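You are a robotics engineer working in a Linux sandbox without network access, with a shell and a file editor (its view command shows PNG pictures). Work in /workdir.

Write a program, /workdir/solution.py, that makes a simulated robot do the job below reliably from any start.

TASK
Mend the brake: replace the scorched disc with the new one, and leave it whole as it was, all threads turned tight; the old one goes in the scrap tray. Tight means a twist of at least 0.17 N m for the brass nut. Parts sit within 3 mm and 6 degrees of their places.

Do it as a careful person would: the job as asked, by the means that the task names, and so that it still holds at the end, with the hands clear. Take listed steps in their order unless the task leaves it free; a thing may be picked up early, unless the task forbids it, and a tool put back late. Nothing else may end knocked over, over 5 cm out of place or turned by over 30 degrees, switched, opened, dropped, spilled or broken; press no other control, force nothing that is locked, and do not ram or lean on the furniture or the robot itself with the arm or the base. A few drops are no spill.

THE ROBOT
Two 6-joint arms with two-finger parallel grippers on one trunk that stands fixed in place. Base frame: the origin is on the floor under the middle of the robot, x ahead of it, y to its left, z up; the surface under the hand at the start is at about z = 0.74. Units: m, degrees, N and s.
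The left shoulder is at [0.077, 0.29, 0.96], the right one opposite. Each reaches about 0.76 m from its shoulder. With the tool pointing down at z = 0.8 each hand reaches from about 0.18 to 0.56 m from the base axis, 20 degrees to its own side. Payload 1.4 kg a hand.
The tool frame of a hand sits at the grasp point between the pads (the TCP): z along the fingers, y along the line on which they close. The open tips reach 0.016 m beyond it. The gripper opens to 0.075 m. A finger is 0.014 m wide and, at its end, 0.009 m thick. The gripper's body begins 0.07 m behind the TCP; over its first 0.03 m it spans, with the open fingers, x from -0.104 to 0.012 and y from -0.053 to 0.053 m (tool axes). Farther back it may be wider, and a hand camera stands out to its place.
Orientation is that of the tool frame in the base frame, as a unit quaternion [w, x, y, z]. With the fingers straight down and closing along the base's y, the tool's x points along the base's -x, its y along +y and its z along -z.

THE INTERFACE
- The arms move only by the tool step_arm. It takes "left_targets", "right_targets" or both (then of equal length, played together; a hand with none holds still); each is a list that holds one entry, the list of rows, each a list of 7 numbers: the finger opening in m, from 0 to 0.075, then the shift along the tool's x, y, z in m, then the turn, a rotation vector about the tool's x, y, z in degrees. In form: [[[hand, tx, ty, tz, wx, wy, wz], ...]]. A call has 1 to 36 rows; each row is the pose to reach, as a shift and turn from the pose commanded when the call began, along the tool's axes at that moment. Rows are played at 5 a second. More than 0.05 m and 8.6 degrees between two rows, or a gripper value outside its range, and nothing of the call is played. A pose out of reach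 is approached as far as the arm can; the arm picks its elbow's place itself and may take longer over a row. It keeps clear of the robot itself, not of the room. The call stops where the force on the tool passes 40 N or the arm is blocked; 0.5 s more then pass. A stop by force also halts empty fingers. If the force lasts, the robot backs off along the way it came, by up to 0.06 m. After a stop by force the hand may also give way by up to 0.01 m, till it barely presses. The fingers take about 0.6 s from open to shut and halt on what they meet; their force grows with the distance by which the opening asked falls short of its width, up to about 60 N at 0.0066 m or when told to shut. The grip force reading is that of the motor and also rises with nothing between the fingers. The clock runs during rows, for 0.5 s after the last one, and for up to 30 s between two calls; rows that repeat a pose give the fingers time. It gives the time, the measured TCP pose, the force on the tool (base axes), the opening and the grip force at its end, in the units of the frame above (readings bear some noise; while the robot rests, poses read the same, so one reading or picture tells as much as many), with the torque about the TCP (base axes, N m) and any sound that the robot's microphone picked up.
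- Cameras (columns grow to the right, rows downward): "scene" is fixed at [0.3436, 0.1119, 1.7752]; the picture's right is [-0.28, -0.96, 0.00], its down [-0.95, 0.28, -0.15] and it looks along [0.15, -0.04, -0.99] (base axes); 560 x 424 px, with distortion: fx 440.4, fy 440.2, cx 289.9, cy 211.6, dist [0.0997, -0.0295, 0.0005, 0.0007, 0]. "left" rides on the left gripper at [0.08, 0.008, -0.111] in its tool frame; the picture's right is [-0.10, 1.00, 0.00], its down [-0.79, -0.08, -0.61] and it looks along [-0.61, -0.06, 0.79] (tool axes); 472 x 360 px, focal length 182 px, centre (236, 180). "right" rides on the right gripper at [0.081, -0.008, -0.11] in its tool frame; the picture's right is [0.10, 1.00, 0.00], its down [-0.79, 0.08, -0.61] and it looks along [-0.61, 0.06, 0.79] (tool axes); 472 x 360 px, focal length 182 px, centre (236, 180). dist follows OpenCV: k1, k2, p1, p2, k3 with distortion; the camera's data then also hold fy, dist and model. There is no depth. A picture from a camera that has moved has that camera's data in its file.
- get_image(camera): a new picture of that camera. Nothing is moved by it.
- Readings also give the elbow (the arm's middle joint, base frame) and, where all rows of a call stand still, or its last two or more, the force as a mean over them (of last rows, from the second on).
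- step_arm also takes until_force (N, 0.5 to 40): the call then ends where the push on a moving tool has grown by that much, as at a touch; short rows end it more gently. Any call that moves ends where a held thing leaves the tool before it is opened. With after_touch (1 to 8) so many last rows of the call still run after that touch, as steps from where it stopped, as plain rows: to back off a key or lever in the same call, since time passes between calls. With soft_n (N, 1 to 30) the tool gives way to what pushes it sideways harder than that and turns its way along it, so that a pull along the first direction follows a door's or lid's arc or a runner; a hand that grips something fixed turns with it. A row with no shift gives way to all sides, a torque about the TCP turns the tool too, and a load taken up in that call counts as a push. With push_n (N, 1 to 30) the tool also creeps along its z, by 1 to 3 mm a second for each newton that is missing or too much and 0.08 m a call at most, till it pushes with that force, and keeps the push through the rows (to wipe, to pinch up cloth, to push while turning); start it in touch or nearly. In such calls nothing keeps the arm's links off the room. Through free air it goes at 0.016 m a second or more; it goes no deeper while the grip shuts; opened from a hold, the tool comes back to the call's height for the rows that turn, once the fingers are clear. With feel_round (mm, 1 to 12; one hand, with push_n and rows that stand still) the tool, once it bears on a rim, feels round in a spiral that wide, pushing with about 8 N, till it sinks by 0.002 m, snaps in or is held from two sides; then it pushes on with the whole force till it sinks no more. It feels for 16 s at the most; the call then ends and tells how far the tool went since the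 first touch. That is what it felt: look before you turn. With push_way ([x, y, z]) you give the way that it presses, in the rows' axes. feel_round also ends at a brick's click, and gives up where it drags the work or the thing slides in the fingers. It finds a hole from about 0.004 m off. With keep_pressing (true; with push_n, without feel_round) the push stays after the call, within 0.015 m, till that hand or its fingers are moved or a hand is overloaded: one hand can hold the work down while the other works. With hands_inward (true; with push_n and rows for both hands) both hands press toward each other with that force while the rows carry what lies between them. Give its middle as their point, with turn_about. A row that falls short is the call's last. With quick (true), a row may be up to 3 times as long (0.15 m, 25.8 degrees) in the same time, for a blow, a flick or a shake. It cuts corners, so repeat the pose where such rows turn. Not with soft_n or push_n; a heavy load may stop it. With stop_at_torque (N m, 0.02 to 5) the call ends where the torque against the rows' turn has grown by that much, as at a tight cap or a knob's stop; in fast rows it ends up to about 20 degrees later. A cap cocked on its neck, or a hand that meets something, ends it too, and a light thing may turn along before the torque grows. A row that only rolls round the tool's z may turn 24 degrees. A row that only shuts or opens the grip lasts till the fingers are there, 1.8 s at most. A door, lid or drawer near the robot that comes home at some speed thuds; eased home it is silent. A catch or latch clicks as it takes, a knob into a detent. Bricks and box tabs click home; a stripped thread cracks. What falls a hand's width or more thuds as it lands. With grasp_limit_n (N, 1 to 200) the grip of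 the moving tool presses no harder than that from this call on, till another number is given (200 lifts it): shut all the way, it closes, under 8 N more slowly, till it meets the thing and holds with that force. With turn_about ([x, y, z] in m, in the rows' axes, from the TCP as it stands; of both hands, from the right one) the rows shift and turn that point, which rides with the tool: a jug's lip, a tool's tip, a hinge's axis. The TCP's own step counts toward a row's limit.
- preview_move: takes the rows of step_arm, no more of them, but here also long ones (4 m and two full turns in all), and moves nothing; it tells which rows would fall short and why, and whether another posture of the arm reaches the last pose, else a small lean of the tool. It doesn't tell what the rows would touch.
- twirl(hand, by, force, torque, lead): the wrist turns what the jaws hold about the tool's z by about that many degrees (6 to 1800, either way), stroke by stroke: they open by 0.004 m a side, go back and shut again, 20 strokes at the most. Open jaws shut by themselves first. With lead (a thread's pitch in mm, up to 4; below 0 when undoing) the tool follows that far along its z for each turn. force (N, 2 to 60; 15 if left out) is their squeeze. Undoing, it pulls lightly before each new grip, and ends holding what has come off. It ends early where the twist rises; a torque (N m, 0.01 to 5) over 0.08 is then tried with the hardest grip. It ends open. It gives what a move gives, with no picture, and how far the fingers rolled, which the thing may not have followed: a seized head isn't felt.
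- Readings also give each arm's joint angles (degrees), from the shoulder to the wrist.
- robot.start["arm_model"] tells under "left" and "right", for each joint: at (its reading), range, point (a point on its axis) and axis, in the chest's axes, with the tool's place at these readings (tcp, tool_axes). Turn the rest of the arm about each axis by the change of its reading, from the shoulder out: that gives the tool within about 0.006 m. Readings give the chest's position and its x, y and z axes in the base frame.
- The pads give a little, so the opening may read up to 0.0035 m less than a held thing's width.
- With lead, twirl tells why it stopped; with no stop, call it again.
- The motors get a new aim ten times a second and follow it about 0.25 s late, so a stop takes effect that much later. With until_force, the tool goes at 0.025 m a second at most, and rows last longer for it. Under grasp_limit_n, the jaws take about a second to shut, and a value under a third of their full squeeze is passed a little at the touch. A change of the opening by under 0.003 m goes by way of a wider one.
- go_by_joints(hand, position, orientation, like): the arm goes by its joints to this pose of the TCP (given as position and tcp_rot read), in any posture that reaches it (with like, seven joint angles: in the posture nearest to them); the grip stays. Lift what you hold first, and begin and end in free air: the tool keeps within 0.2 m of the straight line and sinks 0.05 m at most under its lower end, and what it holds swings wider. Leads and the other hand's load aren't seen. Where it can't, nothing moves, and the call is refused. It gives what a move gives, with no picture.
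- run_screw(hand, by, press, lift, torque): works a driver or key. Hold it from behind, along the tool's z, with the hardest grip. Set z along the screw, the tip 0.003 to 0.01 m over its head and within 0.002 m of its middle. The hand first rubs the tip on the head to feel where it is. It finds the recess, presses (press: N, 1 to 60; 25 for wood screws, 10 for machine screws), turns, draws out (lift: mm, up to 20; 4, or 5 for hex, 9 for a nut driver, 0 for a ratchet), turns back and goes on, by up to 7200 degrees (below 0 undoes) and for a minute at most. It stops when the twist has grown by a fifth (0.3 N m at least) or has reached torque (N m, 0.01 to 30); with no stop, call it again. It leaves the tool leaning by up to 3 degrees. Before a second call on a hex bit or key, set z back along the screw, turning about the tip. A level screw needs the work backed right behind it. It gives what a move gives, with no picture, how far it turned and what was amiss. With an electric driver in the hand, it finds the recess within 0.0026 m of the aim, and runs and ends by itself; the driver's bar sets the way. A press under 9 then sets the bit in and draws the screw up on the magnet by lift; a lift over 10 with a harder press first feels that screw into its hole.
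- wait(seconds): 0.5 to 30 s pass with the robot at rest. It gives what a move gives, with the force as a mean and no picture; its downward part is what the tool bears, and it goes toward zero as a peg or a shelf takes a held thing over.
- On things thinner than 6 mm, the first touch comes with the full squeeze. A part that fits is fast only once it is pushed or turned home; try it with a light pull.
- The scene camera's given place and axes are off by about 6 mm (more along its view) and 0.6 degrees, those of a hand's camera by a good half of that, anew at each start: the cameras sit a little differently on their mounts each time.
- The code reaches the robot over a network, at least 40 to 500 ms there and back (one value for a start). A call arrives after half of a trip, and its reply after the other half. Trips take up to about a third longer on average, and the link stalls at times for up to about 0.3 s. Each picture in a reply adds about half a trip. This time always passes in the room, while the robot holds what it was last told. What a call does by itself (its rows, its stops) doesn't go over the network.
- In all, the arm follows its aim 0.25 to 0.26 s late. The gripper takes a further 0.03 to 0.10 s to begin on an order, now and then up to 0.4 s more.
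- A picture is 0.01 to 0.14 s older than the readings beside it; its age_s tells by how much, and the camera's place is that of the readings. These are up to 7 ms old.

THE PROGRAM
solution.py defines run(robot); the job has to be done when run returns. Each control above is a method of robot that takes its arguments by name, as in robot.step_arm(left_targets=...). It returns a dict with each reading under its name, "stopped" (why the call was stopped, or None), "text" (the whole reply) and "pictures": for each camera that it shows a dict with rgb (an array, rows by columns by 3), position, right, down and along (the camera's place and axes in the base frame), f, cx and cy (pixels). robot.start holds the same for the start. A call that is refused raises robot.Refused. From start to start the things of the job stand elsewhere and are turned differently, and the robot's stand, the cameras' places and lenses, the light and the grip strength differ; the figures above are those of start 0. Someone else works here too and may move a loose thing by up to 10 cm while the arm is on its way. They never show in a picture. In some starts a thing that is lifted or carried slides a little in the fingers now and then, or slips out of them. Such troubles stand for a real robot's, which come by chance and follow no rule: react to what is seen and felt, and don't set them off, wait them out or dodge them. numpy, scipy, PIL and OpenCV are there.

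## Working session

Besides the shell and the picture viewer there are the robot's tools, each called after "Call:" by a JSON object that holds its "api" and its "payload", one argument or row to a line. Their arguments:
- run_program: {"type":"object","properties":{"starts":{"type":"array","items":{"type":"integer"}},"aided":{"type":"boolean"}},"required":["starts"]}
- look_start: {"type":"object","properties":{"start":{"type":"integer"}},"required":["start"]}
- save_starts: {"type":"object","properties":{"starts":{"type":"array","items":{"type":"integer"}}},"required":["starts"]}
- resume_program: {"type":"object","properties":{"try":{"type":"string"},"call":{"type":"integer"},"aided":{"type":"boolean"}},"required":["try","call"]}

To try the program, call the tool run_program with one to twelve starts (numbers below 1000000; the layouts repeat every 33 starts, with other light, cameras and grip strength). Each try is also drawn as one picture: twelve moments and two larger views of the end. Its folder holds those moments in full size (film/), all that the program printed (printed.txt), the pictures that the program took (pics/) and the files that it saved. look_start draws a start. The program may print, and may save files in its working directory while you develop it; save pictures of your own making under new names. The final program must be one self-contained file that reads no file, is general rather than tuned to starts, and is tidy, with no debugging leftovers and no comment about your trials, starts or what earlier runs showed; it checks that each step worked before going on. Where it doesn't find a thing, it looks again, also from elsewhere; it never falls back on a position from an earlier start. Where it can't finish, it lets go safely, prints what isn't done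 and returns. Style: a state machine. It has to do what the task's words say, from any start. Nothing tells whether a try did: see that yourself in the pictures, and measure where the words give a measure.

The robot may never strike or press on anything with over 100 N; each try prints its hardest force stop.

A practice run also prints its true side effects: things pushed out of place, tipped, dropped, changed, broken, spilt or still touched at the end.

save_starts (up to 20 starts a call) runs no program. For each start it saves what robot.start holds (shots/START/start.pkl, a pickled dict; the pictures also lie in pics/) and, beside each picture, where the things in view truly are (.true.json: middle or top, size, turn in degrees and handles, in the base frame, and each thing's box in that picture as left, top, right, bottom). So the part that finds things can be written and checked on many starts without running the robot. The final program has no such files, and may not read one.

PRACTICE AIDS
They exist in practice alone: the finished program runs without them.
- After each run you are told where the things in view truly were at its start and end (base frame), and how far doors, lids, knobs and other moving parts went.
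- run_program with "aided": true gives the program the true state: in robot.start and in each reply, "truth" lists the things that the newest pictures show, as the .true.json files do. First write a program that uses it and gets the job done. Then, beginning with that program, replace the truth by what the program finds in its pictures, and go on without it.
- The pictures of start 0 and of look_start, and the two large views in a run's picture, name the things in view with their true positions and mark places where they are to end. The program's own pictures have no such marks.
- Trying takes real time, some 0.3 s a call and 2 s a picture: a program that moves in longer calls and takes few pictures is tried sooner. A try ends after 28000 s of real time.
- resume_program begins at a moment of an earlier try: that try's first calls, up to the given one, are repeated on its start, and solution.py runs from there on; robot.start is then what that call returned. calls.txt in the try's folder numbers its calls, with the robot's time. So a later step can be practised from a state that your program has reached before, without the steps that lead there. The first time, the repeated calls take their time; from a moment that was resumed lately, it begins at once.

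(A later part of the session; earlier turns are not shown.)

```bash
cd /workdir/src; cat d_*.py e_*.py
```

```text
# ---------------------------------------------------------------- the things (heights from each one's underside)

STUDS = [0.039 * heading(120 * k) for k in range(3)]
BOSS_TOP, THREAD_LENGTH, THREAD_PITCH, TRAY_FLOOR, LYING_TILT = 0.057, 0.006, 0.001, 0.004, 71.0


def hexagon(flats, z):
    return polyline([flats / np.sqrt(3) * heading(30 + 60 * k) + UP * z for k in range(7)], 0.0015)


def tray_edge(half, z, outside, label=0.0):
    """A square with round corners that shows from outside (1) or inside (-1), less the part that a label takes."""
    points = [0.043 * np.sqrt(2) * heading(45 + 90 * k) + (half - 0.043) * heading(90 * k + angle) + UP * z
              for k in range(4) for angle in (0, 30, 60, 90)]
    edge = polyline(points + points[:1])
    keep = np.abs(edge.points[:, :2]).min(1) >= label
    return Shape(edge.points[keep], edge.tangents[keep], outside * np.cross(edge.tangents[keep], UP))


def at_studs(shape):
    return sum((shape.shifted(stud) for stud in STUDS), Shape())


BODY = (solid(0.048, 0, 0.024, True) + solid(0.047, 0.024, 0.03) + ring(0.048, 0, 0.004) + ring(0.047, 0.03, 0.003)
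        + at_studs(solid(0.005, 0.03, 0.039, True) + solid(0.003, 0.039, 0.053, True) + ring(0.005, 0.03)
                   + ring(0.003, 0.053)))
PLATE = (solid(0.047, 0, 0.006) + solid(0.02, 0.006, 0.018) + ring(0.047, 0.006, 0.003) + ring(0.047, 0, 0.004)
         + ring(0.02, 0.018, 0.003) + at_studs(ring(0.0029, 0.006)))
NUT = (solid(0.012, 0.014, 0.0258, True) + solid(0.007, 0, 0.014, True) + ring(0.01188, 0.02588, 0.0015)
       + ring(0.0033, 0.026) + ring(0.00688, 0.00012, 0.0015))
COLLAR = solid(0.013, 0.0002, 0.0098, True) + ring(0.01278, 0.00978, 0.0015) + ring(0.01278, 0.00022, 0.0015)
DISC = solid(0.028, 0, 0.009) + ring(0.0279, 0.0089) + ring(0.0279, 0.0001) + hexagon(0.0172, 0.009)
SCORCHED = solid(0.028, 0, 0.009, True) + far_rim(0.0279, 0.0089) + ring(0.0279, 0.0001)
TRAY = solid(0.03, 0, 0.027) + tray_edge(0.0545, 0.0275, -1) + tray_edge(0.054, 0.005, 1, 0.032)
TRAY.contrast = (0.0, 0.0, 1.0)


@dataclass(eq=False)
class Thing:
    """Something on the bench.

    Symmetry is the turn after which it looks the same, or 0 if it is round; fair is the least share of its
    outline that a picture has to show.
    """

    name: str
    shape: Shape
    paint: str
    radius: float
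    height: float
    symmetry: int
    fair: float
    pose: Pose = None
    lying: bool = False
    astray: bool = False

    def resting(self, point=None, turned=0.0):
        """Its pose set straight: a guess for the next fit."""
        point = self.pose.p if point is None else point
        return standing(point, turned + (self.pose.yaw() if self.pose else 0), LYING_TILT * self.lying)

    def turns(self):
        return range(-self.symmetry // 2, self.symmetry // 2, 15) if self.symmetry else [0]

    def spread(self, shift, rise, lean, twist):
        """The doubt of a guess at its pose; a hexagon is a faint mark, so a fit is left free to follow it."""
        return [shift, shift, rise, lean, lean, {0: 0.01, 60: 40}.get(self.symmetry, twist)]


@dataclass(eq=False)
class Part(Thing):
    """A part of the brake, gripped across its width with the fingertips at the height grip_at.

    Its seat is in the brake's frame; it meets its guide at the height entry over that, and sits at rise.
    While it is in a hand, gripped is its pose there as it was taken, and held its pose there as last seen.
    """

    width: float = 0.0
    grip_at: float = 0.0
    squeeze: float = 0.0
    seat: np.ndarray = None
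    entry: float = 0.0
    fitted: bool = True
    rise: float = 0.0
    tight: bool = True
    gripped: Pose = None
    held: Pose = None

    @property
    def opening(self):
        return min(self.width + 0.02, 0.071)

    def tool_for(self, point, yaw):
        """The tool pose, facing that yaw, that has this part standing at the point as it is held."""
        tool = self.held.inverse()
        return standing(point, yaw - tool.yaw()) @ tool


class Bench:
    """What is known of the things on the bench, and the looking that keeps it true."""

    GOOD, FAIR = 0.43, 0.33

    def __init__(self):
        disc = dict(width=0.056, grip_at=0.0017, squeeze=40, seat=UP * 0.03, entry=0.009)
        self.brake = Thing("brake", BODY, "any", 0.048, 0.071, 120, 0.4)
        self.tray = Thing("scrap tray", TRAY, "yellow", 0.06, 0.028, 90, 0.33)
        self.old_disc = Part("scorched disc", SCORCHED, "dark", 0.028, 0.009, 0, 0.45, **disc)
        self.new_disc = Part("new disc", DISC, "green", 0.028, 0.009, 60, 0.45, fitted=False, **disc)
        self.collar = Part("collar", COLLAR, "red", 0.013, 0.01, 0, 0.5, width=0.026, grip_at=0.0025, squeeze=50,
                           seat=UP * 0.039, entry=0.01)
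        self.plate = Part("end plate", PLATE, "any", 0.047, 0.018, 120, 0.42, width=0.04, grip_at=0.008, squeeze=55,
                          seat=UP * 0.039, entry=0.014)
        self.nuts = [Part("nut", NUT, "yellow", 0.012, 0.026, 0, 0.52, width=0.024, grip_at=0.0135, squeeze=35,
                          seat=stud + UP * 0.045, entry=0.008) for stud in STUDS[::-1]]
        self.parts = [self.old_disc, self.new_disc, self.collar, self.plate, *self.nuts]
        self.things = [self.brake, self.tray, *self.parts]
        self.brake.astray = self.tray.astray = self.new_disc.astray = True
        self.bare = np.zeros(GRID.shape[:2], bool)

    def shape(self, thing, without=None):
        if thing is not self.brake:
            return thing.shape
        return sum((part.shape.shifted(part.seat + UP * part.rise) for part in self.parts
                    if part.fitted and part is not without), BODY)

    def top(self, thing):
        return max(solid[4] for solid in self.shape(thing).solids)

    def seat(self, part, rise=0.0):
        return self.brake.pose.apply(part.seat + UP * rise)

    def place(self, part):
        return self.seat(part, part.rise) if part.fitted else part.pose.p

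    def others(self, thing):
        """The other things known to stand on the table."""
        loose = [part for part in self.parts if not (part.fitted or part.held)]
        return [other for other in (self.brake, self.tray, *loose) if not other.astray and other is not thing]

    def scrapped(self):
        disc = self.old_disc
        return not (disc.fitted or disc.held or disc.astray) and apart(disc.pose.p, self.tray.pose.p) < 0.04

    def spots(self, view, thing):
        """Places in the view where the thing may stand, apart from those that other things take."""
        return [spot for spot in view.spots(thing.paint, 0.85 * thing.radius, 0.8 * self.top(thing))
                if all(apart(spot, other.pose.p) > 0.8 * other.radius + 0.4 * thing.radius
                       for other in self.others(thing))]

    def see(self, view, thing, rise_doubt):
        """Measure a thing near its last place, or else wherever the view shows it; False if it doesn't."""
        shape, top, last = self.shape(thing), self.top(thing), thing.pose.p
        if abs(last[2] - TABLE) < 0.004:
            last = at_height(last, (last[2] + TABLE) / 2)

        def fit(places, turns, shift, twist):
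            guesses = [thing.resting(at_height(place, last[2]), turned) for place in places for turned in turns]
            return view.best_fit(shape, guesses, thing.spread(shift, rise_doubt, 0.5, twist), top)

        def rough_fits():
            for radius, step in ((0.006, 60), (0.013, 45)):
                yield fit([last + radius * heading(angle) for angle in range(0, 360, step)], [0], 10, 8)[1]
            spots = [spot for spot in self.spots(view, thing) if apart(spot, last) < 0.15]
            yield fit([last] + spots[:2], thing.turns(), 10, 8)[1]

        turns, others = np.array([0] if thing is self.brake else thing.turns()), rough_fits()
        quality, pose = fit([last], turns, 4, 3)
        while quality < thing.fair + 0.1 and (rough := next(others, None)):
            second = fit([rough.p], turns + wrap(rough.yaw() - thing.pose.yaw()), 4, 3)
            if second[0] > quality + 0.04:
                quality, pose = second
        if quality > thing.fair:
            thing.pose = pose
        return quality > thing.fair

    def discover(self, views, thing):
        """Look for a thing anywhere on the table, and take its place from the view that shows it best."""
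        best, shape = self.GOOD, self.shape(thing)
        for view in views:
            for spot in self.spots(view, thing):
                if thing.pose and apart(spot, thing.pose.p) > 0.25:
                    continue
                quality, pose = self.rough_fit(view, thing, spot)
                quality *= min(1.0, 0.3 + view.shows(view.project(pose.apply(shape.points))).mean())
                if quality > best:
                    best, thing.astray = quality, False
                    thing.pose = standing(view.slid(pose.p, TABLE - pose.p[2], self.top(thing) / 2), pose.yaw())
        return best > self.GOOD

    def rough_fit(self, view, thing, spot):
        """Fit a thing that stands somewhere near the spot, with little trust in the camera's pose."""
        shape, top, spread = self.shape(thing), self.top(thing), thing.spread(8, 8, 2.5, 8)
        ahead = 0.15 * thing.radius * heading(bearing(spot - view.pose.p))
        guesses = [standing(view.slid(spot + way * ahead, lift, top / 2), turned)
                   for way, lift in ((-1, 0), (0, -0.012), (1, 0)) for turned in thing.turns()]
        quality, pose = view.best_fit(shape, guesses, spread, top)
        if quality > 0.15:
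            guesses = [standing(view.slid(pose.p, TABLE + lift - pose.p[2], top / 2), pose.yaw())
                       for lift in (-0.02, -0.01, 0, 0.01)]
            pose = view.best_fit(shape, [pose] + guesses, spread, top)[1]
        return view.best_fit(shape, [pose], spread, top)

    def sits(self, view, part, rises):
        """How well the view shows a part over its seat at one of these heights, that height, and its tilt."""
        slack = (0.4, 0.01) if part in self.nuts else (1.0, 2.5)
        guesses = [self.brake.pose @ Pose(part.seat + UP * rise) for rise in rises]
        quality, pose = view.best_fit(part.shape, guesses, [slack[0], slack[0], 2, slack[1], slack[1], 0.01], 0)
        pose = self.brake.pose.inverse() @ pose
        return quality, pose.p[2] - part.seat[2], pose.tilt()

    def lift(self, view, nut):
        """By how much a pull at this nut has tipped the brake up there."""
        seat, out = self.seat(nut), heading(bearing(self.seat(nut) - self.brake.pose.p))
        edge = self.brake.pose.p - self.brake.radius * out
        guesses = [self.brake.pose.nudged(np.r_[0, 0, 0, np.cross(out, UP) * angle], edge) for angle in (0, 2, 4, 6, 9)]
        pose = view.best_fit(self.shape(self.brake, nut), guesses, [3, 3, 2, 3, 3, 3], self.top(self.brake) / 2)[1]
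        return pose.apply(nut.seat)[2] - seat[2]

    def note_bare_table(self, view, near=None):
        """Enter the view, all of it or just round a point, in the map of bare table; shadows don't spoil that."""
        paints = view.paints()
        table, blue, known = view.from_above(TABLE, paints["table"], paints["blue"])
        if near is not None:
            known *= np.linalg.norm(GRID - at_height(near, 0), axis=2) < 0.07
        self.bare = np.where(known > 0.99, (table > 0.5) | self.bare & (blue > 0.5), self.bare)

    def room(self, part):
        """For each cell, how much room there is to spare for setting the part down there."""
        bare = cv2.medianBlur(np.uint8(self.bare), 5)
        room = cv2.distanceTransform(np.pad(bare, 1), cv2.DIST_L2, 5)[1:-1, 1:-1] * CELL - 0.012
        for other in self.others(part):
            clearance = other.radius + (0.03 if other is self.brake else 0.014)
            room = np.minimum(room, np.linalg.norm(GRID - at_height(other.pose.p, 0), axis=2) - clearance)
        return room - part.radius

    def free_spot(self, part, near, arms):
        """The bare place nearest to the given one that these arms reach with ease."""
        room = self.room(part)
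        cost = np.linalg.norm(GRID - at_height(near, 0), axis=2) + 10.0 * (room < 0) + 4 * np.maximum(0.018 - room, 0)
        for arm in arms:
            radius = np.linalg.norm(GRID - at_height(arm.points[0], 0), axis=2)
            cost += 10.0 * ((radius < 0.29) | (radius > 0.555)) + np.maximum(radius - 0.5, 0)
        if cost.min() > 0.4:
            raise Trouble(f"there is no free place for the {part.name}")
        return at_height(GRID.reshape(-1, 3)[cost.argmin()], TABLE)

    def hand_is_clear(self, arm, tool, part):
        """Whether the open hand, with its camera, touches nothing else when it stands round the part."""
        corners = np.array(list(itertools.product((-1, 1), repeat=3)))
        bulk = tool.apply(np.vstack([arm.mount.p + [0.005, 0, -0.008] + 0.014 * corners,
                                     [[x, y, -0.07] for x in (-0.104, -0.046, 0.012) for y in (-0.053, 0, 0.053)]]))
        points = np.vstack([bulk, tool.apply(np.vstack(finger_outlines(part.opening)))])
        for other in self.others(part):
            under = apart(tool.apply(FINGERTIP), other.pose.p) < other.radius
            inside = np.linalg.norm(points[:, :2] - other.pose.p[:2], axis=1) < 1.1 * other.radius + 0.004
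            if not under and np.any(points[inside, 2] < TABLE + self.top(other) + 0.005):
                return False
        return bulk[:, 2].min() > TABLE + 0.006
```

```bash
cd /workdir/src; cat f_*.py
```

```text
# ---------------------------------------------------------------- handling

WORK_PITCHES, STEEP_PITCHES = (24, 28, 32, 36), (40, 44, 48)


class Hand(Arm):
    """An arm at work on the bench: it looks at things, and takes, carries, sets down and fits the parts."""

    CLEAR = TABLE + 0.085
    VIEWS = ((0.085, 0, 16), (0.045, 0, 16), (0.03, -50, 18), (0.03, -90, 14), (0.03, 0, 30), (0.03, 50, 18),
             (0.03, 90, 14))

    def __init__(self, link, side, bench):
        super().__init__(link, side)
        self.bench, self.load, self.resting = bench, None, False

    def raised(self, pose):
        """The pose, lifted till the hand and its load pass over everything on the bench."""
        lows = [pose.apply(FINGERTIP)[2] - 0.005, pose.apply(self.mount.p)[2] - 0.02]
        if self.load:
            lows.append((pose @ self.load.held).p[2])
        return self.drawn_in(pose.shifted(UP * max(0.0, self.CLEAR - min(lows))), 0.04, 32)

    def drawn_in(self, pose, most, elbow):
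        """The pose, drawn toward the shoulder as far as the arm's reach asks."""
        poses = (pose.shifted(-back * heading(self.azimuth(pose.p))) for back in np.linspace(0, most, 30))
        return next((pose for pose in poses if self.reaches(pose, elbow)), pose)

    def go(self, goal, **options):
        """Travel to the goal, over the top of things unless it is close by."""
        here, self.resting = self.tool(), False
        if apart(here.p, goal.p) < 0.012 and abs(self.facing(goal) - self.facing(here)) < 10:
            self.move(goal, pace=0.01, **options)
        else:
            self.move(*[self.raised(here)] * 2, *[self.raised(goal)] * 2, goal, **options)

    def withdraw(self):
        self.move(self.raised(self.tool()), pace=0.012)

    def rest(self):
        if not self.resting:
            way = 0 if self.side == "left" else -35
            self.go(pinch(at_height(self.points[0] + 0.2 * heading(way), 0.965), way, 0))
            self.resting = True

    def viewpoint(self, point, swing=0.0, pitch=16.0):
        return self.drawn_in(pinch(point, self.azimuth(point) + swing, pitch), 0.3, 45)

    def calibrate_on(self, thing):
        """Look at a thing from several sides and fit the arm's errors."""
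        bench, sightings, miss, pose = self.bench, [], np.inf, thing.pose
        shape, top, spread = bench.shape(thing), bench.top(thing), [5, 5, 4, 1.5, 1.5, 3]
        thing.astray, self.offsets, self.sag = True, np.zeros(6), 0.0
        for height, swing, pitch in self.VIEWS:
            viewpoint = self.raised(self.viewpoint(at_height(pose.p, TABLE + top + height), swing, pitch))
            if not self.reaches(viewpoint, 30):
                continue
            self.go(viewpoint, opening=0.075)
            view, guesses = self.look(), [pose]
            if not sightings:
                spots = [spot for spot in bench.spots(view, thing) if apart(spot, pose.p) < 0.13][:2]
                guesses = [bench.rough_fit(view, thing, spot)[1] for spot in [pose.p] + spots]
            quality, seen = view.best_fit(shape, [view.best_fit(shape, guesses, spread, top)[1]], spread, top)
            if quality > bench.GOOD:
                sightings.append((self.q, self.slack.copy(), seen.inverse() @ self.tool()))
                pose, miss = self.calibrate(sightings, seen)
            elif not sightings:
                break
        if len(sightings) < 4 or miss > 1.6:
            raise Trouble(f"the {self.side} hand does not get a steady sight of the {thing.name}")
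        thing.pose, thing.astray, self.calibrated = pose, False, True

    def watch(self, thing=None, needed=True):
        """Take a picture and measure the load and the thing in it; returns the view."""
        view = self.look()
        if self.load:
            self.measure_load(view)
        if thing and not self.bench.see(view, thing, 1.2 if self.side == "left" else 3) and needed:
            thing.astray = True
            raise Trouble(f"the {thing.name} is not where it was")
        return view

    def measure_load(self, view):
        """Measure how the load sits in the fingers, also if it has slid, and leave it out of the view."""
        part, tool = self.load, self.tool()
        if abs(self.width() - part.width) > 0.006:
            raise Trouble(f"the {part.name} has left the fingers")
        guesses = [tool @ part.gripped @ standing(0 * UP, turned) for turned in (0, -15, 15)[:1 + 2 * (part.symmetry == 60)]]
        quality, pose = view.best_fit(part.shape, guesses, part.spread(1.5, 0.6, 0.7, 1.5), part.grip_at)
        guesses = [tool @ part.gripped.shifted(slide) for slide in (0 * UP, 0.005 * UP)]
        slid = view.best_fit(part.shape, guesses, part.spread(4, 4, 5, 5), part.grip_at)
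        if slid[0] > quality + 0.08:
            quality, pose = slid
            part.gripped = tool.inverse() @ pose
        if quality > self.bench.FAIR:
            part.held = tool.inverse() @ pose
        view.cover_thing(part.shape, tool @ part.held)

    def locate(self, part):
        """Measure where a part is, on the brake or on the table."""
        self.watch(self.bench.brake if part.fitted else part)
        return self.bench.place(part)

    def stance(self, part, point, pitches, keyed=False, near=None):
        """The easiest yaw and pitch for standing round the part at the point, or None.

        Keyed, the hand faces the part in a way that lets the fingers pass between the brake's studs.
        """
        azimuth = self.azimuth(point)
        yaws = azimuth + np.arange(-70, 71, 10)
        if part.fitted:
            yaws = [self.work_yaw()]
        elif keyed and part.symmetry:
            yaws = azimuth + wrap(part.pose.yaw() + 60 - azimuth, part.symmetry) + part.symmetry * np.arange(-1, 2)
            yaws = yaws[np.abs(yaws - azimuth) < 75]
        yaws = sorted(yaws, key=lambda yaw: abs(yaw - (azimuth if near is None else near)))
        for pitch, yaw in itertools.product(pitches, yaws):
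            tool = pinch(point + UP * part.grip_at, yaw, pitch)
            if self.bench.hand_is_clear(self, tool, part) and self.reaches(tool, 50 if pitch < 46 else 28):
                return yaw, pitch
        return None

    def work_yaw(self):
        """The yaw at the brake in which one stud is straight behind the fingers."""
        brake = self.bench.brake.pose
        ahead = self.azimuth(brake.p) - 10
        return ahead + wrap(brake.yaw() + 60 - ahead, 120)

    def take(self, part, pitches, keyed=False):
        """Pick a part up from the table or off the brake."""
        point, stance = self.bench.place(part), None
        for attempt in range(5):
            stance = (stance and self.stance(part, point, stance[1:], keyed, stance[0])
                      or self.stance(part, point, pitches, keyed))
            if not stance:
                raise Trouble(f"the {part.name} cannot be taken where it is")
            hover = pinch(point + UP * (part.grip_at + 0.03), *stance)
            if attempt and norm(self.tool().step_to(hover) / [0.008, 0.008, 0.008, 8, 8, 8]) < 1:
                break
            self.go(hover, opening=part.opening)
            point = self.locate(part)
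        else:
            raise Trouble(f"the {part.name} does not keep its place")
        self.move(pinch(point + UP * (part.grip_at + 0.012), *stance), pace=0.008)
        if apart(point, self.locate(part)) > 0.01:
            raise Trouble(f"the {part.name} was moved")
        goal = pinch(self.bench.place(part) + UP * part.grip_at, *stance)
        self.move(goal, pace=0.005)
        self.trim(goal, 0.0012, 2)
        self.locate(part)
        self.grip(0.0, part.squeeze)
        self.check_grip(part)
        self.hold(part, standing(self.bench.place(part), (self.bench.brake if part.fitted else part).pose.yaw()))
        self.move(self.tool().shifted(UP * (part.entry + 0.004)), pace=0.003, free=False)
        self.withdraw()
        self.watch()

    def check_grip(self, part):
        if abs(self.width() + 0.001 - part.width) > 0.004:
            raise Trouble(f"the fingers do not hold the {part.name}")

    def hold(self, part, pose):
        """Note that the part, which stood at this pose, is now the hand's load."""
        held = self.tool().inverse() @ pose
        part.gripped = part.held = Pose(held.p * [1, 0, 1], held.r)
        self.load, part.fitted, part.tight = part, False, False

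    def let_go(self):
        """Open the fingers a little round the load, which stays where it is."""
        part = self.load
        part.pose = self.tool() @ part.held
        self.grip(min(part.opening, part.width + 0.012))
        self.load = part.held = part.gripped = None

    def set_down(self, point):
        """Stand the load at the point, over which the hand has to be, and see that it stays there."""
        part, yaw = self.load, self.facing(self.tool())
        self.move(part.tool_for(point + UP * 0.006, yaw), pace=0.008)
        self.trim(part.tool_for(point + UP * 0.006, yaw), 0.002, 1)
        self.move(part.tool_for(point - UP * 0.002, yaw), pace=0.003, free=False)
        self.let_go()
        part.pose = standing(at_height(part.pose.p, point[2]), part.pose.yaw())
        self.move(self.tool().shifted(UP * 0.035), pace=0.008, opening=self.opening)
        self.grip(part.opening)
        if point[2] > TABLE:
            self.move(self.viewpoint(point + UP * 0.065, pitch=20))
        self.watch(part)

    def carry_over(self, point, height):
        part = self.load
        pitch = 180 - part.held.inverse().tilt()
        stance = self.stance(part, point, [pitch])
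        if not stance:
            raise Trouble(f"the {part.name} cannot be set down there")
        self.go(part.tool_for(point + UP * height, stance[0]))

    def park(self, near, hands):
        """Set the load down on bare table near a point, within easy reach of these hands."""
        for _ in range(3):
            spot = self.bench.free_spot(self.load, near, hands)
            self.carry_over(spot, 0.04)
            self.bench.note_bare_table(self.watch(), spot)
            if apart(self.bench.free_spot(self.load, spot, hands), spot) < 0.008:
                return self.set_down(spot)
        raise Trouble(f"the table is not bare where the {self.load.name} was to go")

    def put_in_tray(self):
        tray = self.bench.tray
        for _ in range(3):
            aim = tray.pose.p
            self.carry_over(aim + UP * TRAY_FLOOR, 0.055)
            self.watch(tray)
            if apart(aim, tray.pose.p) < 0.008:
                return self.set_down(tray.pose.p + UP * TRAY_FLOOR)
        raise Trouble("the scrap tray does not keep its place")

    def over_seat(self, rise, yaw=None, offset=0 * UP):
        """The tool pose that has the load at that height over its seat, with an offset that turns with the hand.

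        Without a yaw, it is keyed to the brake.
        """
        part, bench = self.load, self.bench
        if yaw is None:
            yaw = self.work_yaw()
            if part.symmetry:
                yaw += wrap(bench.brake.pose.yaw() + part.held.inverse().yaw() - yaw, part.symmetry)
        return part.tool_for(bench.seat(part, rise) + turn(UP * yaw) @ offset, yaw)

    def load_rise(self):
        return (self.tool() @ self.load.held).p[2] - self.bench.seat(self.load)[2]

    def approach_seat(self, yaw=None):
        """Bring the load over its seat, well above the studs."""
        for _ in range(4):
            goal = self.over_seat(self.load.entry + 0.02, yaw)
            self.go(goal)
            self.watch(self.bench.brake)
            if apart(goal.p, self.over_seat(self.load.entry + 0.02, yaw).p) < 0.005:
                return self.trim(self.over_seat(self.load.entry + 0.02, yaw), 0.0015, 2)
        raise Trouble("the brake does not keep its place")

    def aim_at_seat(self, yaw=None, offset=0 * UP):
        """Hold the load just over its guide, by eye."""
        rise = self.load.entry + 0.0035
        self.move(self.over_seat(rise, yaw, offset), pace=0.006)
        self.watch(self.bench.brake, needed=False)
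        self.trim(self.over_seat(rise, yaw, offset), 0.0008)

    def insert(self):
        """Slip the load onto its guide: set it on lightly, wriggle, and try a little aside if it doesn't sink."""
        part = self.load
        self.approach_seat()
        ring_of = [0.0012 * heading(angle) for angle in (0, 120, 240, 60, 180, 300)]
        for offset in [0 * UP, 0 * UP] + ring_of + [2 * offset for offset in ring_of]:
            self.aim_at_seat(offset=offset)
            goal = self.over_seat(part.entry - 0.004, offset=offset)
            self.move(goal, pace=0.002, free=False)
            if self.load_rise() > part.entry - 0.003:
                axis = self.bench.seat(part)
                twists = [goal.nudged(np.r_[0, 0, 0, UP * angle], axis) for angle in (2, 4, 6, 3, 0, -2, -4, -6, -3, 0)]
                self.follow(twists, force=-UP * 1.5)
            if self.load_rise() < part.entry - 0.003:
                return
        raise Trouble(f"the {part.name} does not go on")

    def press_home(self, forces):
        """Push the load down to its seat with rising force, and ease off; returns whether it clicked."""
        goal = self.tool().shifted(-UP * self.load_rise())
        for force in forces:
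            self.move(goal, pace=0.002, force=-UP * force)
            clicked = any(sound in self.link.text for sound in ("click", "snap"))
            if clicked:
                break
        self.ease()
        return clicked

    def ease(self):
        """Take the force off the tool."""
        self.follow([self.tool()], settle=2, free=False)
```

```bash
cd /workdir/src; cat g_*.py h_*.py; cat ../dev/log.py ../dev/x_stat.py
```

```text
class Spanner:
    """Turns one nut with a hand's fingers, stroke by stroke, in the widest swing that the arm has there."""

    RUN_GRIP, HARD_GRIP = 25, 200
    SEAT_TORQUE, LEAST_TORQUE, TIGHT_TORQUE = 0.1, 0.21, 0.26

    def __init__(self, hand, nut):
        self.hand, self.nut, self.bench = hand, nut, hand.bench
        point = self.bench.seat(nut, nut.grip_at + THREAD_LENGTH)
        azimuth, sweeps = hand.azimuth(point), []
        for pitch in range(12, 44, 4):
            halves = [next((swing - 5 for swing in range(5, 105, 5)
                            if not hand.reaches(pinch(point, azimuth + way * swing, pitch))), 100)
                      for way in (-1, 1)]
            sweeps.append((sum(halves) - 2 * pitch if sum(halves) > 40 else -np.inf, pitch, *halves))
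        score, self.pitch, below, above = max(sweeps)
        if score == -np.inf:
            raise Trouble("a nut is out of reach")
        self.low, self.high = azimuth - below, azimuth + above
        self.step = 14 if hand.radius(point) < 0.5 else 7
        self.travel = (above + below) / 360 * THREAD_PITCH

    def point(self):
        """Where the fingertips go: round the nut's head, and over the plate's boss."""
        return self.bench.seat(self.nut, max(BOSS_TOP + 0.004 - self.nut.seat[2], self.nut.rise + 0.013))

    def swing(self, last, step, climb=0.0, hump=0.0, **options):
        """Swing round the nut to that yaw, in steps of so many degrees; returns whether a twist stopped it."""
        first, start = self.hand.facing(self.hand.tool()), self.point()
        shares = np.linspace(0, 1, int(np.ceil(max(abs(last - first) / step, 1))) + 1)[1:]
        heights = climb * shares + hump * np.minimum(1, 2 * np.sin(np.pi * shares))
        poses = [pinch(start + UP * height, first + share * (last - first), self.pitch)
                 for share, height in zip(shares, heights)]
        return self.hand.follow(poses, **options, **({"quick": True} if step > 8 else {}))

    def stand_round(self, yaw):
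        """Bring the open fingers round the nut at that yaw, and measure how high the nut stands."""
        hand, nut = self.hand, self.nut
        if norm(hand.tool().apply(FINGERTIP) - self.point()) < 0.012:
            self.swing(yaw, self.step, hump=0.008, opening=nut.opening)
        else:
            for _ in range(3):
                point = self.point()
                hand.go(pinch(point + UP * 0.025, yaw, self.pitch), opening=nut.opening)
                hand.watch(self.bench.brake)
                if apart(point, self.point()) < 0.006:
                    break
            hand.move(pinch(self.point(), yaw, self.pitch), pace=0.008)
        quality, rise, _ = self.bench.sits(hand.watch(self.bench.brake), nut, [nut.rise])
        if quality > self.bench.FAIR and abs(rise - nut.rise) > 0.0015:
            nut.rise = float(np.clip((rise + nut.rise) / 2, 0, nut.entry))
        if hand.trim(pinch(self.point(), yaw, self.pitch), 0.0028) > 2.2:
            raise Trouble("the fingers do not come round the nut")

    def seize(self, squeeze, press):
        """Grip the nut and press on it, which keeps the light brake from sliding on the table."""
        hand = self.hand
        hand.follow([pinch(self.point(), hand.facing(hand.tool()), self.pitch)], opening=0.0, settle=1,
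                    force=-UP * press, grasp_limit_n=squeeze)
        hand.check_grip(self.nut)

    def stroke(self, last, step, squeeze, press, **options):
        """Turn the nut to that yaw and count its rise; returns whether a twist stopped it."""
        hand, first = self.hand, self.hand.facing(self.hand.tool())
        self.seize(squeeze, press)
        stopped = self.swing(last, step, climb=(last - first) / 360 * THREAD_PITCH, settle=1, force=-UP * press,
                             ease=True, **options)
        hand.check_grip(self.nut)
        self.nut.rise += (hand.facing(hand.tool()) - first) / 360 * THREAD_PITCH
        return stopped

    def comes_off(self):
        """Pull gently at the gripped nut: True if it leaves the brake, else the hand is back where it was."""
        hand, start = self.hand, self.hand.tool()
        for pull in (1, 2, 3, 4):
            hand.move(start.shifted(UP * 0.004), settle=2, force=UP * pull)
            rise = hand.tool().p[2] - start.p[2]
            lift = self.bench.lift(hand.look(), self.nut) if rise > 0.003 else 0.0
            if rise - lift > 0.005:
                return True
            if lift > 0.002:
                break
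        hand.move(start, pace=0.003, free=False, settle=1)
        return False

    def leave(self):
        self.hand.grip(self.nut.opening)
        self.hand.withdraw()

    def undo(self):
        """Unscrew the nut till it is the hand's load; no stroke ends just where the thread does."""
        hand, nut, doubt = self.hand, self.nut, 0.00015
        for count in range(int(2 * THREAD_LENGTH / self.travel)):
            self.stand_round(self.low)
            last, left = self.high, THREAD_LENGTH - nut.rise
            if left > 2 * doubt and abs(left - self.travel) < doubt:
                last = self.low + (left - doubt) / THREAD_PITCH * 360
            if nut.tight or (count % 5 == 4 and nut.rise < 0.002):
                self.stroke(self.low + 30, 5, self.HARD_GRIP, 12)
                nut.tight = False
            self.stroke(last, self.step, self.RUN_GRIP, 5)
            if nut.rise > THREAD_LENGTH + 0.8 * doubt:
                hand.grip(0.0, nut.squeeze)
                held = hand.tool().inverse() @ standing(self.bench.seat(nut, THREAD_LENGTH))
                if self.comes_off():
                    hand.hold(nut, hand.tool() @ held)
                    hand.withdraw()
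                    hand.watch(self.bench.brake)
                    return
                nut.rise = THREAD_LENGTH - doubt
        raise Trouble("a nut does not come off")

    def start(self):
        """Set the held nut on its stud and turn it till the thread has taken it."""
        hand, nut = self.hand, self.nut
        hand.approach_seat(self.high)
        for ahead in (0, 0.0025, -0.0025, 0.0045, 0, -0.0045):
            offset = ahead * heading(0)
            hand.aim_at_seat(self.high, offset)
            hand.move(hand.over_seat(THREAD_LENGTH, self.high, offset), pace=0.002, force=-UP * 3)
            yaws = np.linspace(self.high, self.low, int((self.high - self.low) / 7) + 2)[1:]
            hand.follow([hand.over_seat(THREAD_LENGTH, yaw, offset) for yaw in yaws], settle=1, force=-UP * 3)
            if hand.load_rise() < nut.entry + 0.001 and not self.comes_off():
                hand.let_go()
                nut.fitted, nut.rise = True, THREAD_LENGTH - self.travel
                return
            hand.move(*[hand.over_seat(nut.entry + 0.012, yaw) for yaw in (self.low, self.high)])
        raise Trouble("a nut does not take the thread")

    def run_down(self):
        """Screw the nut down till it bears on the plate."""
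        for _ in range(int(2 * THREAD_LENGTH / self.travel)):
            self.stand_round(self.high)
            way = (5, 30, 12) if self.nut.rise - self.travel < 0.0008 else (self.step, self.RUN_GRIP, 5)
            stopped = self.stroke(self.low, *way, stop_at_torque=self.SEAT_TORQUE)
            if self.nut.rise < (0.001 if stopped else -0.0003):
                self.nut.rise = 0.0
                return self.leave()
        raise Trouble("a nut does not come down on the plate")

    def tighten(self):
        """Turn the nut on in small steps till the twist, less that of the empty hand's friction, is enough."""
        hand, nut, first = self.hand, self.nut, min((self.low + self.high) / 2 + 25, self.high - 10)
        self.stand_round(first + 10)
        self.swing(first, 3)
        friction, twists = hand.reading("moment")[2], []
        self.seize(self.HARD_GRIP, 15)
        for yaw in np.arange(first - 5, max(first - 61, self.low), -5):
            self.swing(yaw, 2.5, force=-UP * 15)
            twists.append(hand.reading("moment")[2] - friction)
            if twists[-1] > self.TIGHT_TORQUE:
                break
        nut.tight = twists[-1] > self.TIGHT_TORQUE or np.median(twists[-3:]) > self.LEAST_TORQUE
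        hand.ease()
        self.leave()
        if not nut.tight:
            nut.rise = 0.0006
            raise Trouble("a nut did not come tight")


# ---------------------------------------------------------------- the job

class Job:
    """The state machine: each state is one step with one thing, and the bench tells which is due."""

    LOOKOUTS = ((0.37, 0.13, -5, 8), (0.34, 0.28, 5, 2), (0.27, 0.12, -20, -2), (0.33, 0.03, -35, 10))
    MOST_TRIES = 7

    def __init__(self, robot):
        self.link, self.bench = Link(robot), Bench()
        self.left, self.right = self.hands = [Hand(self.link, side, self.bench) for side in ("left", "right")]
        self.mapped, self.inspected, self.rounds = False, False, 0

    def due(self):
        """The states still to be gone through, in their order, each with its thing."""
        bench = self.bench
        states = [(self.calibrate, bench.brake, not self.left.calibrated), (self.map, bench.brake, not self.mapped)]
        states += [(self.put_away, hand.load, True) for hand in self.hands if hand.load]
        states += [(self.search, thing, thing.astray) for thing in bench.things]
        if bench.old_disc.fitted:
            states += [(self.unscrew, nut, nut.fitted) for nut in bench.nuts]
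            states += [(self.take_off, part, part.fitted) for part in (bench.plate, bench.collar)]
        states += [(self.scrap, bench.old_disc, not bench.scrapped())]
        states += [(self.fit, part, not part.fitted) for part in (bench.new_disc, bench.collar, bench.plate)]
        for nut in bench.nuts[::-1]:
            states += [(self.start, nut, not nut.fitted), (self.run_down, nut, nut.rise > 0.0005)]
        states += [(self.tighten, nut, not nut.tight) for nut in bench.nuts]
        states += [(self.inspect, bench.brake, not self.inspected)]
        return [(state, thing) for state, thing, due in states if due]

    def run(self):
        tries = Counter()
        while self.due():
            state, thing = self.due()[0]
            tries[state, thing] += 1
            if tries[state, thing] > self.MOST_TRIES:
                break
            self.attempt(state, thing)
        self.attempt(self.finish, self.bench.brake)
        left = [f"{state.__name__.replace('_', ' ')}: {thing.name}" for state, thing in self.due()]
        print("Not done: " + "; ".join(left) if left else "The brake is mended.")

    def attempt(self, state, thing):
        try:
            state(thing)
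        except (Trouble, self.link.robot.Refused) as trouble:
            print(f"{state.__name__}: {trouble}")
            for hand in self.hands:
                self.recover(hand)

    def recover(self, hand):
        """Get a hand clear of the work after a step that went wrong."""
        for _ in range(3):
            try:
                part = hand.load
                if part and abs(hand.width() - part.width) > 0.006:
                    hand.let_go()
                    part.astray = True
                if not hand.load and hand.opening == 0:
                    hand.grip(min(hand.width() + 0.012, 0.075))
                return hand.resting or hand.withdraw()
            except (Trouble, self.link.robot.Refused) as trouble:
                print(f"recover: {trouble}")

    def use(self, hand):
        """Give the bench to one hand."""
        (self.right if hand is self.left else self.left).rest()
        if hand is self.right and not hand.calibrated:
            hand.calibrate_on(self.bench.tray)
        return hand

    def parking(self):
        return self.bench.brake.pose.p + [-0.03, 0.13, 0]

    def overviews(self):
        """Views of the table from the left hand, from one lookout after the other."""
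        hand = self.use(self.left)
        self.rounds += 1
        for x, y, yaw, pitch in self.LOOKOUTS:
            aside = 0.0 if self.rounds < 3 else np.sin(2.4 * self.rounds)
            hand.go(hand.drawn_in(pinch(np.array([x, y + 0.03 * aside, 0.96]), yaw - 20 * aside, pitch), 0.1, 40),
                    opening=0.075)
            yield hand.look()

    def calibrate(self, brake):
        if not any(self.bench.discover([view], brake) for view in self.overviews()):
            raise Trouble("the brake is not in sight")
        self.left.calibrate_on(brake)

    def map(self, _):
        views = list(self.overviews())
        for view in views:
            self.bench.note_bare_table(view)
        for thing in self.bench.things:
            if thing.astray:
                self.bench.discover(views, thing)
        self.mapped = True

    def search(self, thing):
        for view in self.overviews():
            self.bench.note_bare_table(view)
            if self.bench.discover([view], thing):
                return
        raise Trouble(f"the {thing.name} is not in sight")

    def put_away(self, part):
        hand = self.left if self.left.load is part else self.right
        hand.park(self.parking() if hand is self.left else hand.tool().p, [hand])

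    def unscrew(self, nut):
        Spanner(self.use(self.left), nut).undo()
        self.left.park(self.parking(), [self.left])

    def take_off(self, part):
        self.use(self.left).take(part, WORK_PITCHES)
        self.left.park(self.parking(), [self.left])

    def pass_on(self, part, to):
        """Have whichever hand can take the part set it down within easy reach of the hand given."""
        for pitches, hand in itertools.product((WORK_PITCHES, STEEP_PITCHES), self.hands):
            if hand.stance(part, self.bench.place(part), pitches):
                self.use(hand).take(part, pitches)
                middle = (hand.points[0] + to.points[0]) / 2
                near = self.parking() if hand is to is self.left else middle + [0.36, 0, 0]
                return hand.park(near, {hand, to})
        raise Trouble(f"the {part.name} is out of reach")

    def scrap(self, disc):
        floor = self.bench.tray.pose.p + UP * TRAY_FLOOR
        for hand in self.hands[:1] if disc.fitted else self.hands:
            pitches = [pitch for pitch in WORK_PITCHES + (STEEP_PITCHES[:2] if hand is self.right else ())
                       if hand.reaches(pinch(floor, hand.azimuth(floor), pitch), 55)]
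            if hand.stance(disc, self.bench.place(disc), pitches):
                self.use(hand).take(disc, pitches)
                return hand.put_in_tray()
        self.pass_on(disc, min(self.hands, key=lambda hand: hand.radius(floor)))

    def fetch(self, part, pitches):
        """Have the left hand take a loose part in a way that suits its seat."""
        if not self.left.stance(part, part.pose.p, pitches, keyed=True):
            self.pass_on(part, self.left)
        self.use(self.left).take(part, pitches, keyed=True)

    def fit(self, part):
        hand, bench = self.left, self.bench
        self.fetch(part, WORK_PITCHES)
        hand.insert()
        if part is not bench.collar:
            hand.press_home([4])
        elif not hand.press_home([6, 10, 15, 20, 26]):
            raise Trouble("the collar does not click")
        hand.let_go()
        part.fitted, part.rise = True, 0.0
        hand.move(hand.tool().shifted(UP * 0.03), pace=0.008)
        quality, rise, tilt = bench.sits(hand.watch(bench.brake), part, (0, part.entry / 2, part.entry))
        if quality < bench.FAIR or rise > 0.002 or tilt > 4:
            raise Trouble(f"the {part.name} is not on its seat")

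    def start(self, nut):
        spanner = Spanner(self.left, nut)
        self.fetch(nut, [spanner.pitch])
        spanner.start()

    def run_down(self, nut):
        Spanner(self.use(self.left), nut).run_down()

    def tighten(self, nut):
        Spanner(self.use(self.left), nut).tighten()

    def inspect(self, brake):
        hand = self.use(self.left)
        hand.go(hand.viewpoint(brake.pose.p + UP * 0.11), opening=0.075)
        hand.watch(brake)
        self.inspected = True

    def finish(self, _):
        for hand in self.hands:
            hand.rest()


def run(robot):
    Job(robot).run()


import pickle, time, sys
np.set_printoptions(precision=4, suppress=True, linewidth=200)
LOG = []
_out = open('dev.txt', 'w')
BASE = [0]
def say(*a):
    print(BASE[0] + len(LOG) - 1, *a, file=_out, flush=True)
_call = Link.call
def short(t):
    return {'brass nut': 'N', 'brake body': 'B', 'end plate': 'P', 'new disc': 'D', 'scorched disc': 'O', 'scrap tray': 'T', 'retaining collar': 'C'}.get(t['name'], t['name']) + ' %d %d %d y%d' % (*np.round(np.array(t['centre']) * 1000), t.get('yaw') or 0) + (' t%d' % t['tilt'] if t.get('tilt') else '')
TRUTH = {}
def _logged(self, name, **kw):
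    if not LOG: LOG.append(('start', {}, self.robot.start))
    t = time.time(); o = _call(self, name, **kw); LOG.append((name, kw, o)); o['real'] = time.time() - t
    extra = [l for l in o['text'].split('\n') if l and not l.startswith(('left_', 'right_', 'chest', 'clock', 'left joints', 'right joints', 'taken'))]
    if extra: say('   >>', name, ' | '.join(extra)[:600])
    if name == 'get_image' and 'truth' in o:
        TRUTH['now'] = o
        s = [short(t) for t in o['truth'] if 'centre' in t and t['name'] in ('brass nut', 'brake body', 'end plate', 'new disc', 'scorched disc', 'scrap tray', 'retaining collar')]
        new = [x for x in s if x not in TRUTH.get('old', ())]
        if new: say('   truth', ' | '.join(new))
        TRUTH['old'] = (list(TRUTH.get('old', ())) + new)[-14:]
    return o
Link.call = _logged
def save():
    for k in range(0, len(LOG), 60):
        with open('log_%02d.pkl' % (k // 60), 'wb') as f: pickle.dump(LOG[k:k + 60], f)
def mm(step): return np.round(step * [1000, 1000, 1000, 1, 1, 1], 1)
def brief(pose): return 'None' if pose is None else '%.1f %.1f %.1f y%.1f t%.1f' % (*pose.p * 1000, pose.yaw(), pose.tilt())
def caller(k=2):
    names = []; f = sys._getframe(k)
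    while f and len(names) < 2:
        if f.f_code.co_name not in ('move', 'follow', 'swing', 'go', 'wrapped', 'watch'): names.append(f.f_code.co_name)
        f = f.f_back
    return '<'.join(names)
def show(tag, A, goal=None):
    if not hasattr(A, "load"): A.load = None
    o = A.link.readings; h = A.side; T = A.tool()
    say(tag, 't', o['clock'], h[0], np.round(T.p * 1000, 1), 'y%.0f' % A.facing(T), '' if goal is None else mm(goal.step_to(T)), 'F', o[h + '_wrist_force'], 'Mz', o[h + '_moment'][2], 'op', o[h + '_opening'], o.get(h + '_finger_force'), ('rise %.1f' % (A.load_rise() * 1000)) if A.load and apart(T.p, A.bench.seat(A.load)) < .02 else '')
def after(cls, name):
    def deco(hook):
        f = getattr(cls, name)
        def wrapped(self, *a, **k):
            r = f(self, *a, **k); hook(self, r, *a, **k); return r
        wrapped.__name__ = name; setattr(cls, name, wrapped)
    return deco
@after(Arm, 'follow')
def _(A, r, poses, **k): show(caller(3), A, poses[-1])
@after(Arm, 'grip')
def _(A, r, *a): show('grip<' + caller(3), A)
FITS = []
@after(View, 'best_fit')
def _(V, r, *a): FITS.append(r[0])
@after(Bench, 'see')
def _(B, r, view, thing, *a): say(' see', thing.name, 'ok' if r else 'FAILED', 'q', np.round(FITS, 2), brief(thing.pose)); FITS.clear()
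@after(Bench, 'discover')
def _(B, r, view, thing): say(' discover', thing.name, r, 'q %.2f' % max(FITS + [0]), brief(thing.pose)); FITS.clear()
@after(Bench, 'sits')
def _(B, r, view, part, *a): say(' sits', part.name, 'q %.2f rise %.1f tilt %.1f' % (r[0], r[1] * 1000, r[2]), 'count %.1f' % (part.rise * 1000)); FITS.clear()
@after(Bench, 'lift')
def _(B, r, *a): say(' lift %.1f q %.2f' % (r * 1000, FITS[-1])); FITS.clear()
@after(Hand, 'measure_load')
def _(A, r, view):
    p = A.load; P = A.tool() @ p.held
    say(' load', p.name, 'q', np.round(FITS, 2), brief(P), 'held-gripped', mm((A.tool() @ p.gripped).step_to(P))); FITS.clear()
@after(Arm, 'calibrate')
def _(A, r, s, *a): say(' cal', len(s), 'q', np.round(FITS, 2), 'miss %.2f' % r[1], brief(r[0]), 'off', np.round(A.offsets, 1), 'sag %.1f play %.2f' % (A.sag * 1000, A.play[0])); FITS.clear()
_attempt = Job.attempt
def attempt(self, state, thing):
    say('=====', state.__name__, thing.name, 'real %.0f' % (time.time() - T0)); checkpoint(self); _attempt(self, state, thing)
Job.attempt = attempt
T0 = time.time()
_print = print
def print(*a, **k):
    _print(*a, **k)
    if not k: say('!!!!!', *a)
class _Out(pickle.Pickler):
    def persistent_id(self, o):
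        if isinstance(o, Link): return 'Link()'
        if isinstance(o, type) and globals().get(o.__name__) is o and o.__module__ == Link.__module__: return o.__name__
        if isinstance(o, Shape): return next((n for n in ('BODY', 'PLATE', 'NUT', 'COLLAR', 'DISC', 'TRAY', 'SCORCHED') if o is globals()[n]), None)
def checkpoint(job):
    n = BASE[0] + len(LOG) - 1
    if LOG:
        with open('ck_%d.pkl' % n, 'wb') as f: _Out(f).dump((job, {k: v for k, v in job.link.readings.items() if k != 'pictures'}, None))
def restore(robot, run, n):
    link = Link(robot)
    class In(pickle.Unpickler):
        def persistent_load(self, pid): return link if pid == 'Link()' else globals()[pid]
    job, link.readings, _ = In(open('/workdir/runs/%s/ck_%d.pkl' % (run, n), 'rb')).load()
    BASE[0] = n; LOG.append(('start', {}, robot.start))
    return job
def main(robot): Job(robot).run()
def run(robot):
    try: main(robot)
    finally: save()

class Quit(BaseException): pass
_recover = Job.recover
NTROUBLE = [0]
def recover(self, hand):
    lost = hand.load and abs(hand.width() - hand.load.width) > 0.006
    NTROUBLE[0] += 1
    if lost or NTROUBLE[0] > 10:
        say('LOST' if lost else 'GIVE UP', hand.load and hand.load.name, brief(hand.tool()))
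        self.link.call('wait', seconds=3)
        with open('lost.pkl', 'wb') as f: _Out(f).dump((self, {k: v for k, v in self.link.readings.items() if k != 'pictures'}, None))
        hand.look(); TRUTH['old'] = (); self.link.call('get_image', camera='scene'); raise Quit
    _recover(self, hand)
Job.recover = recover
def main(robot):
    try: Job(robot).run()
    except Quit: pass
```

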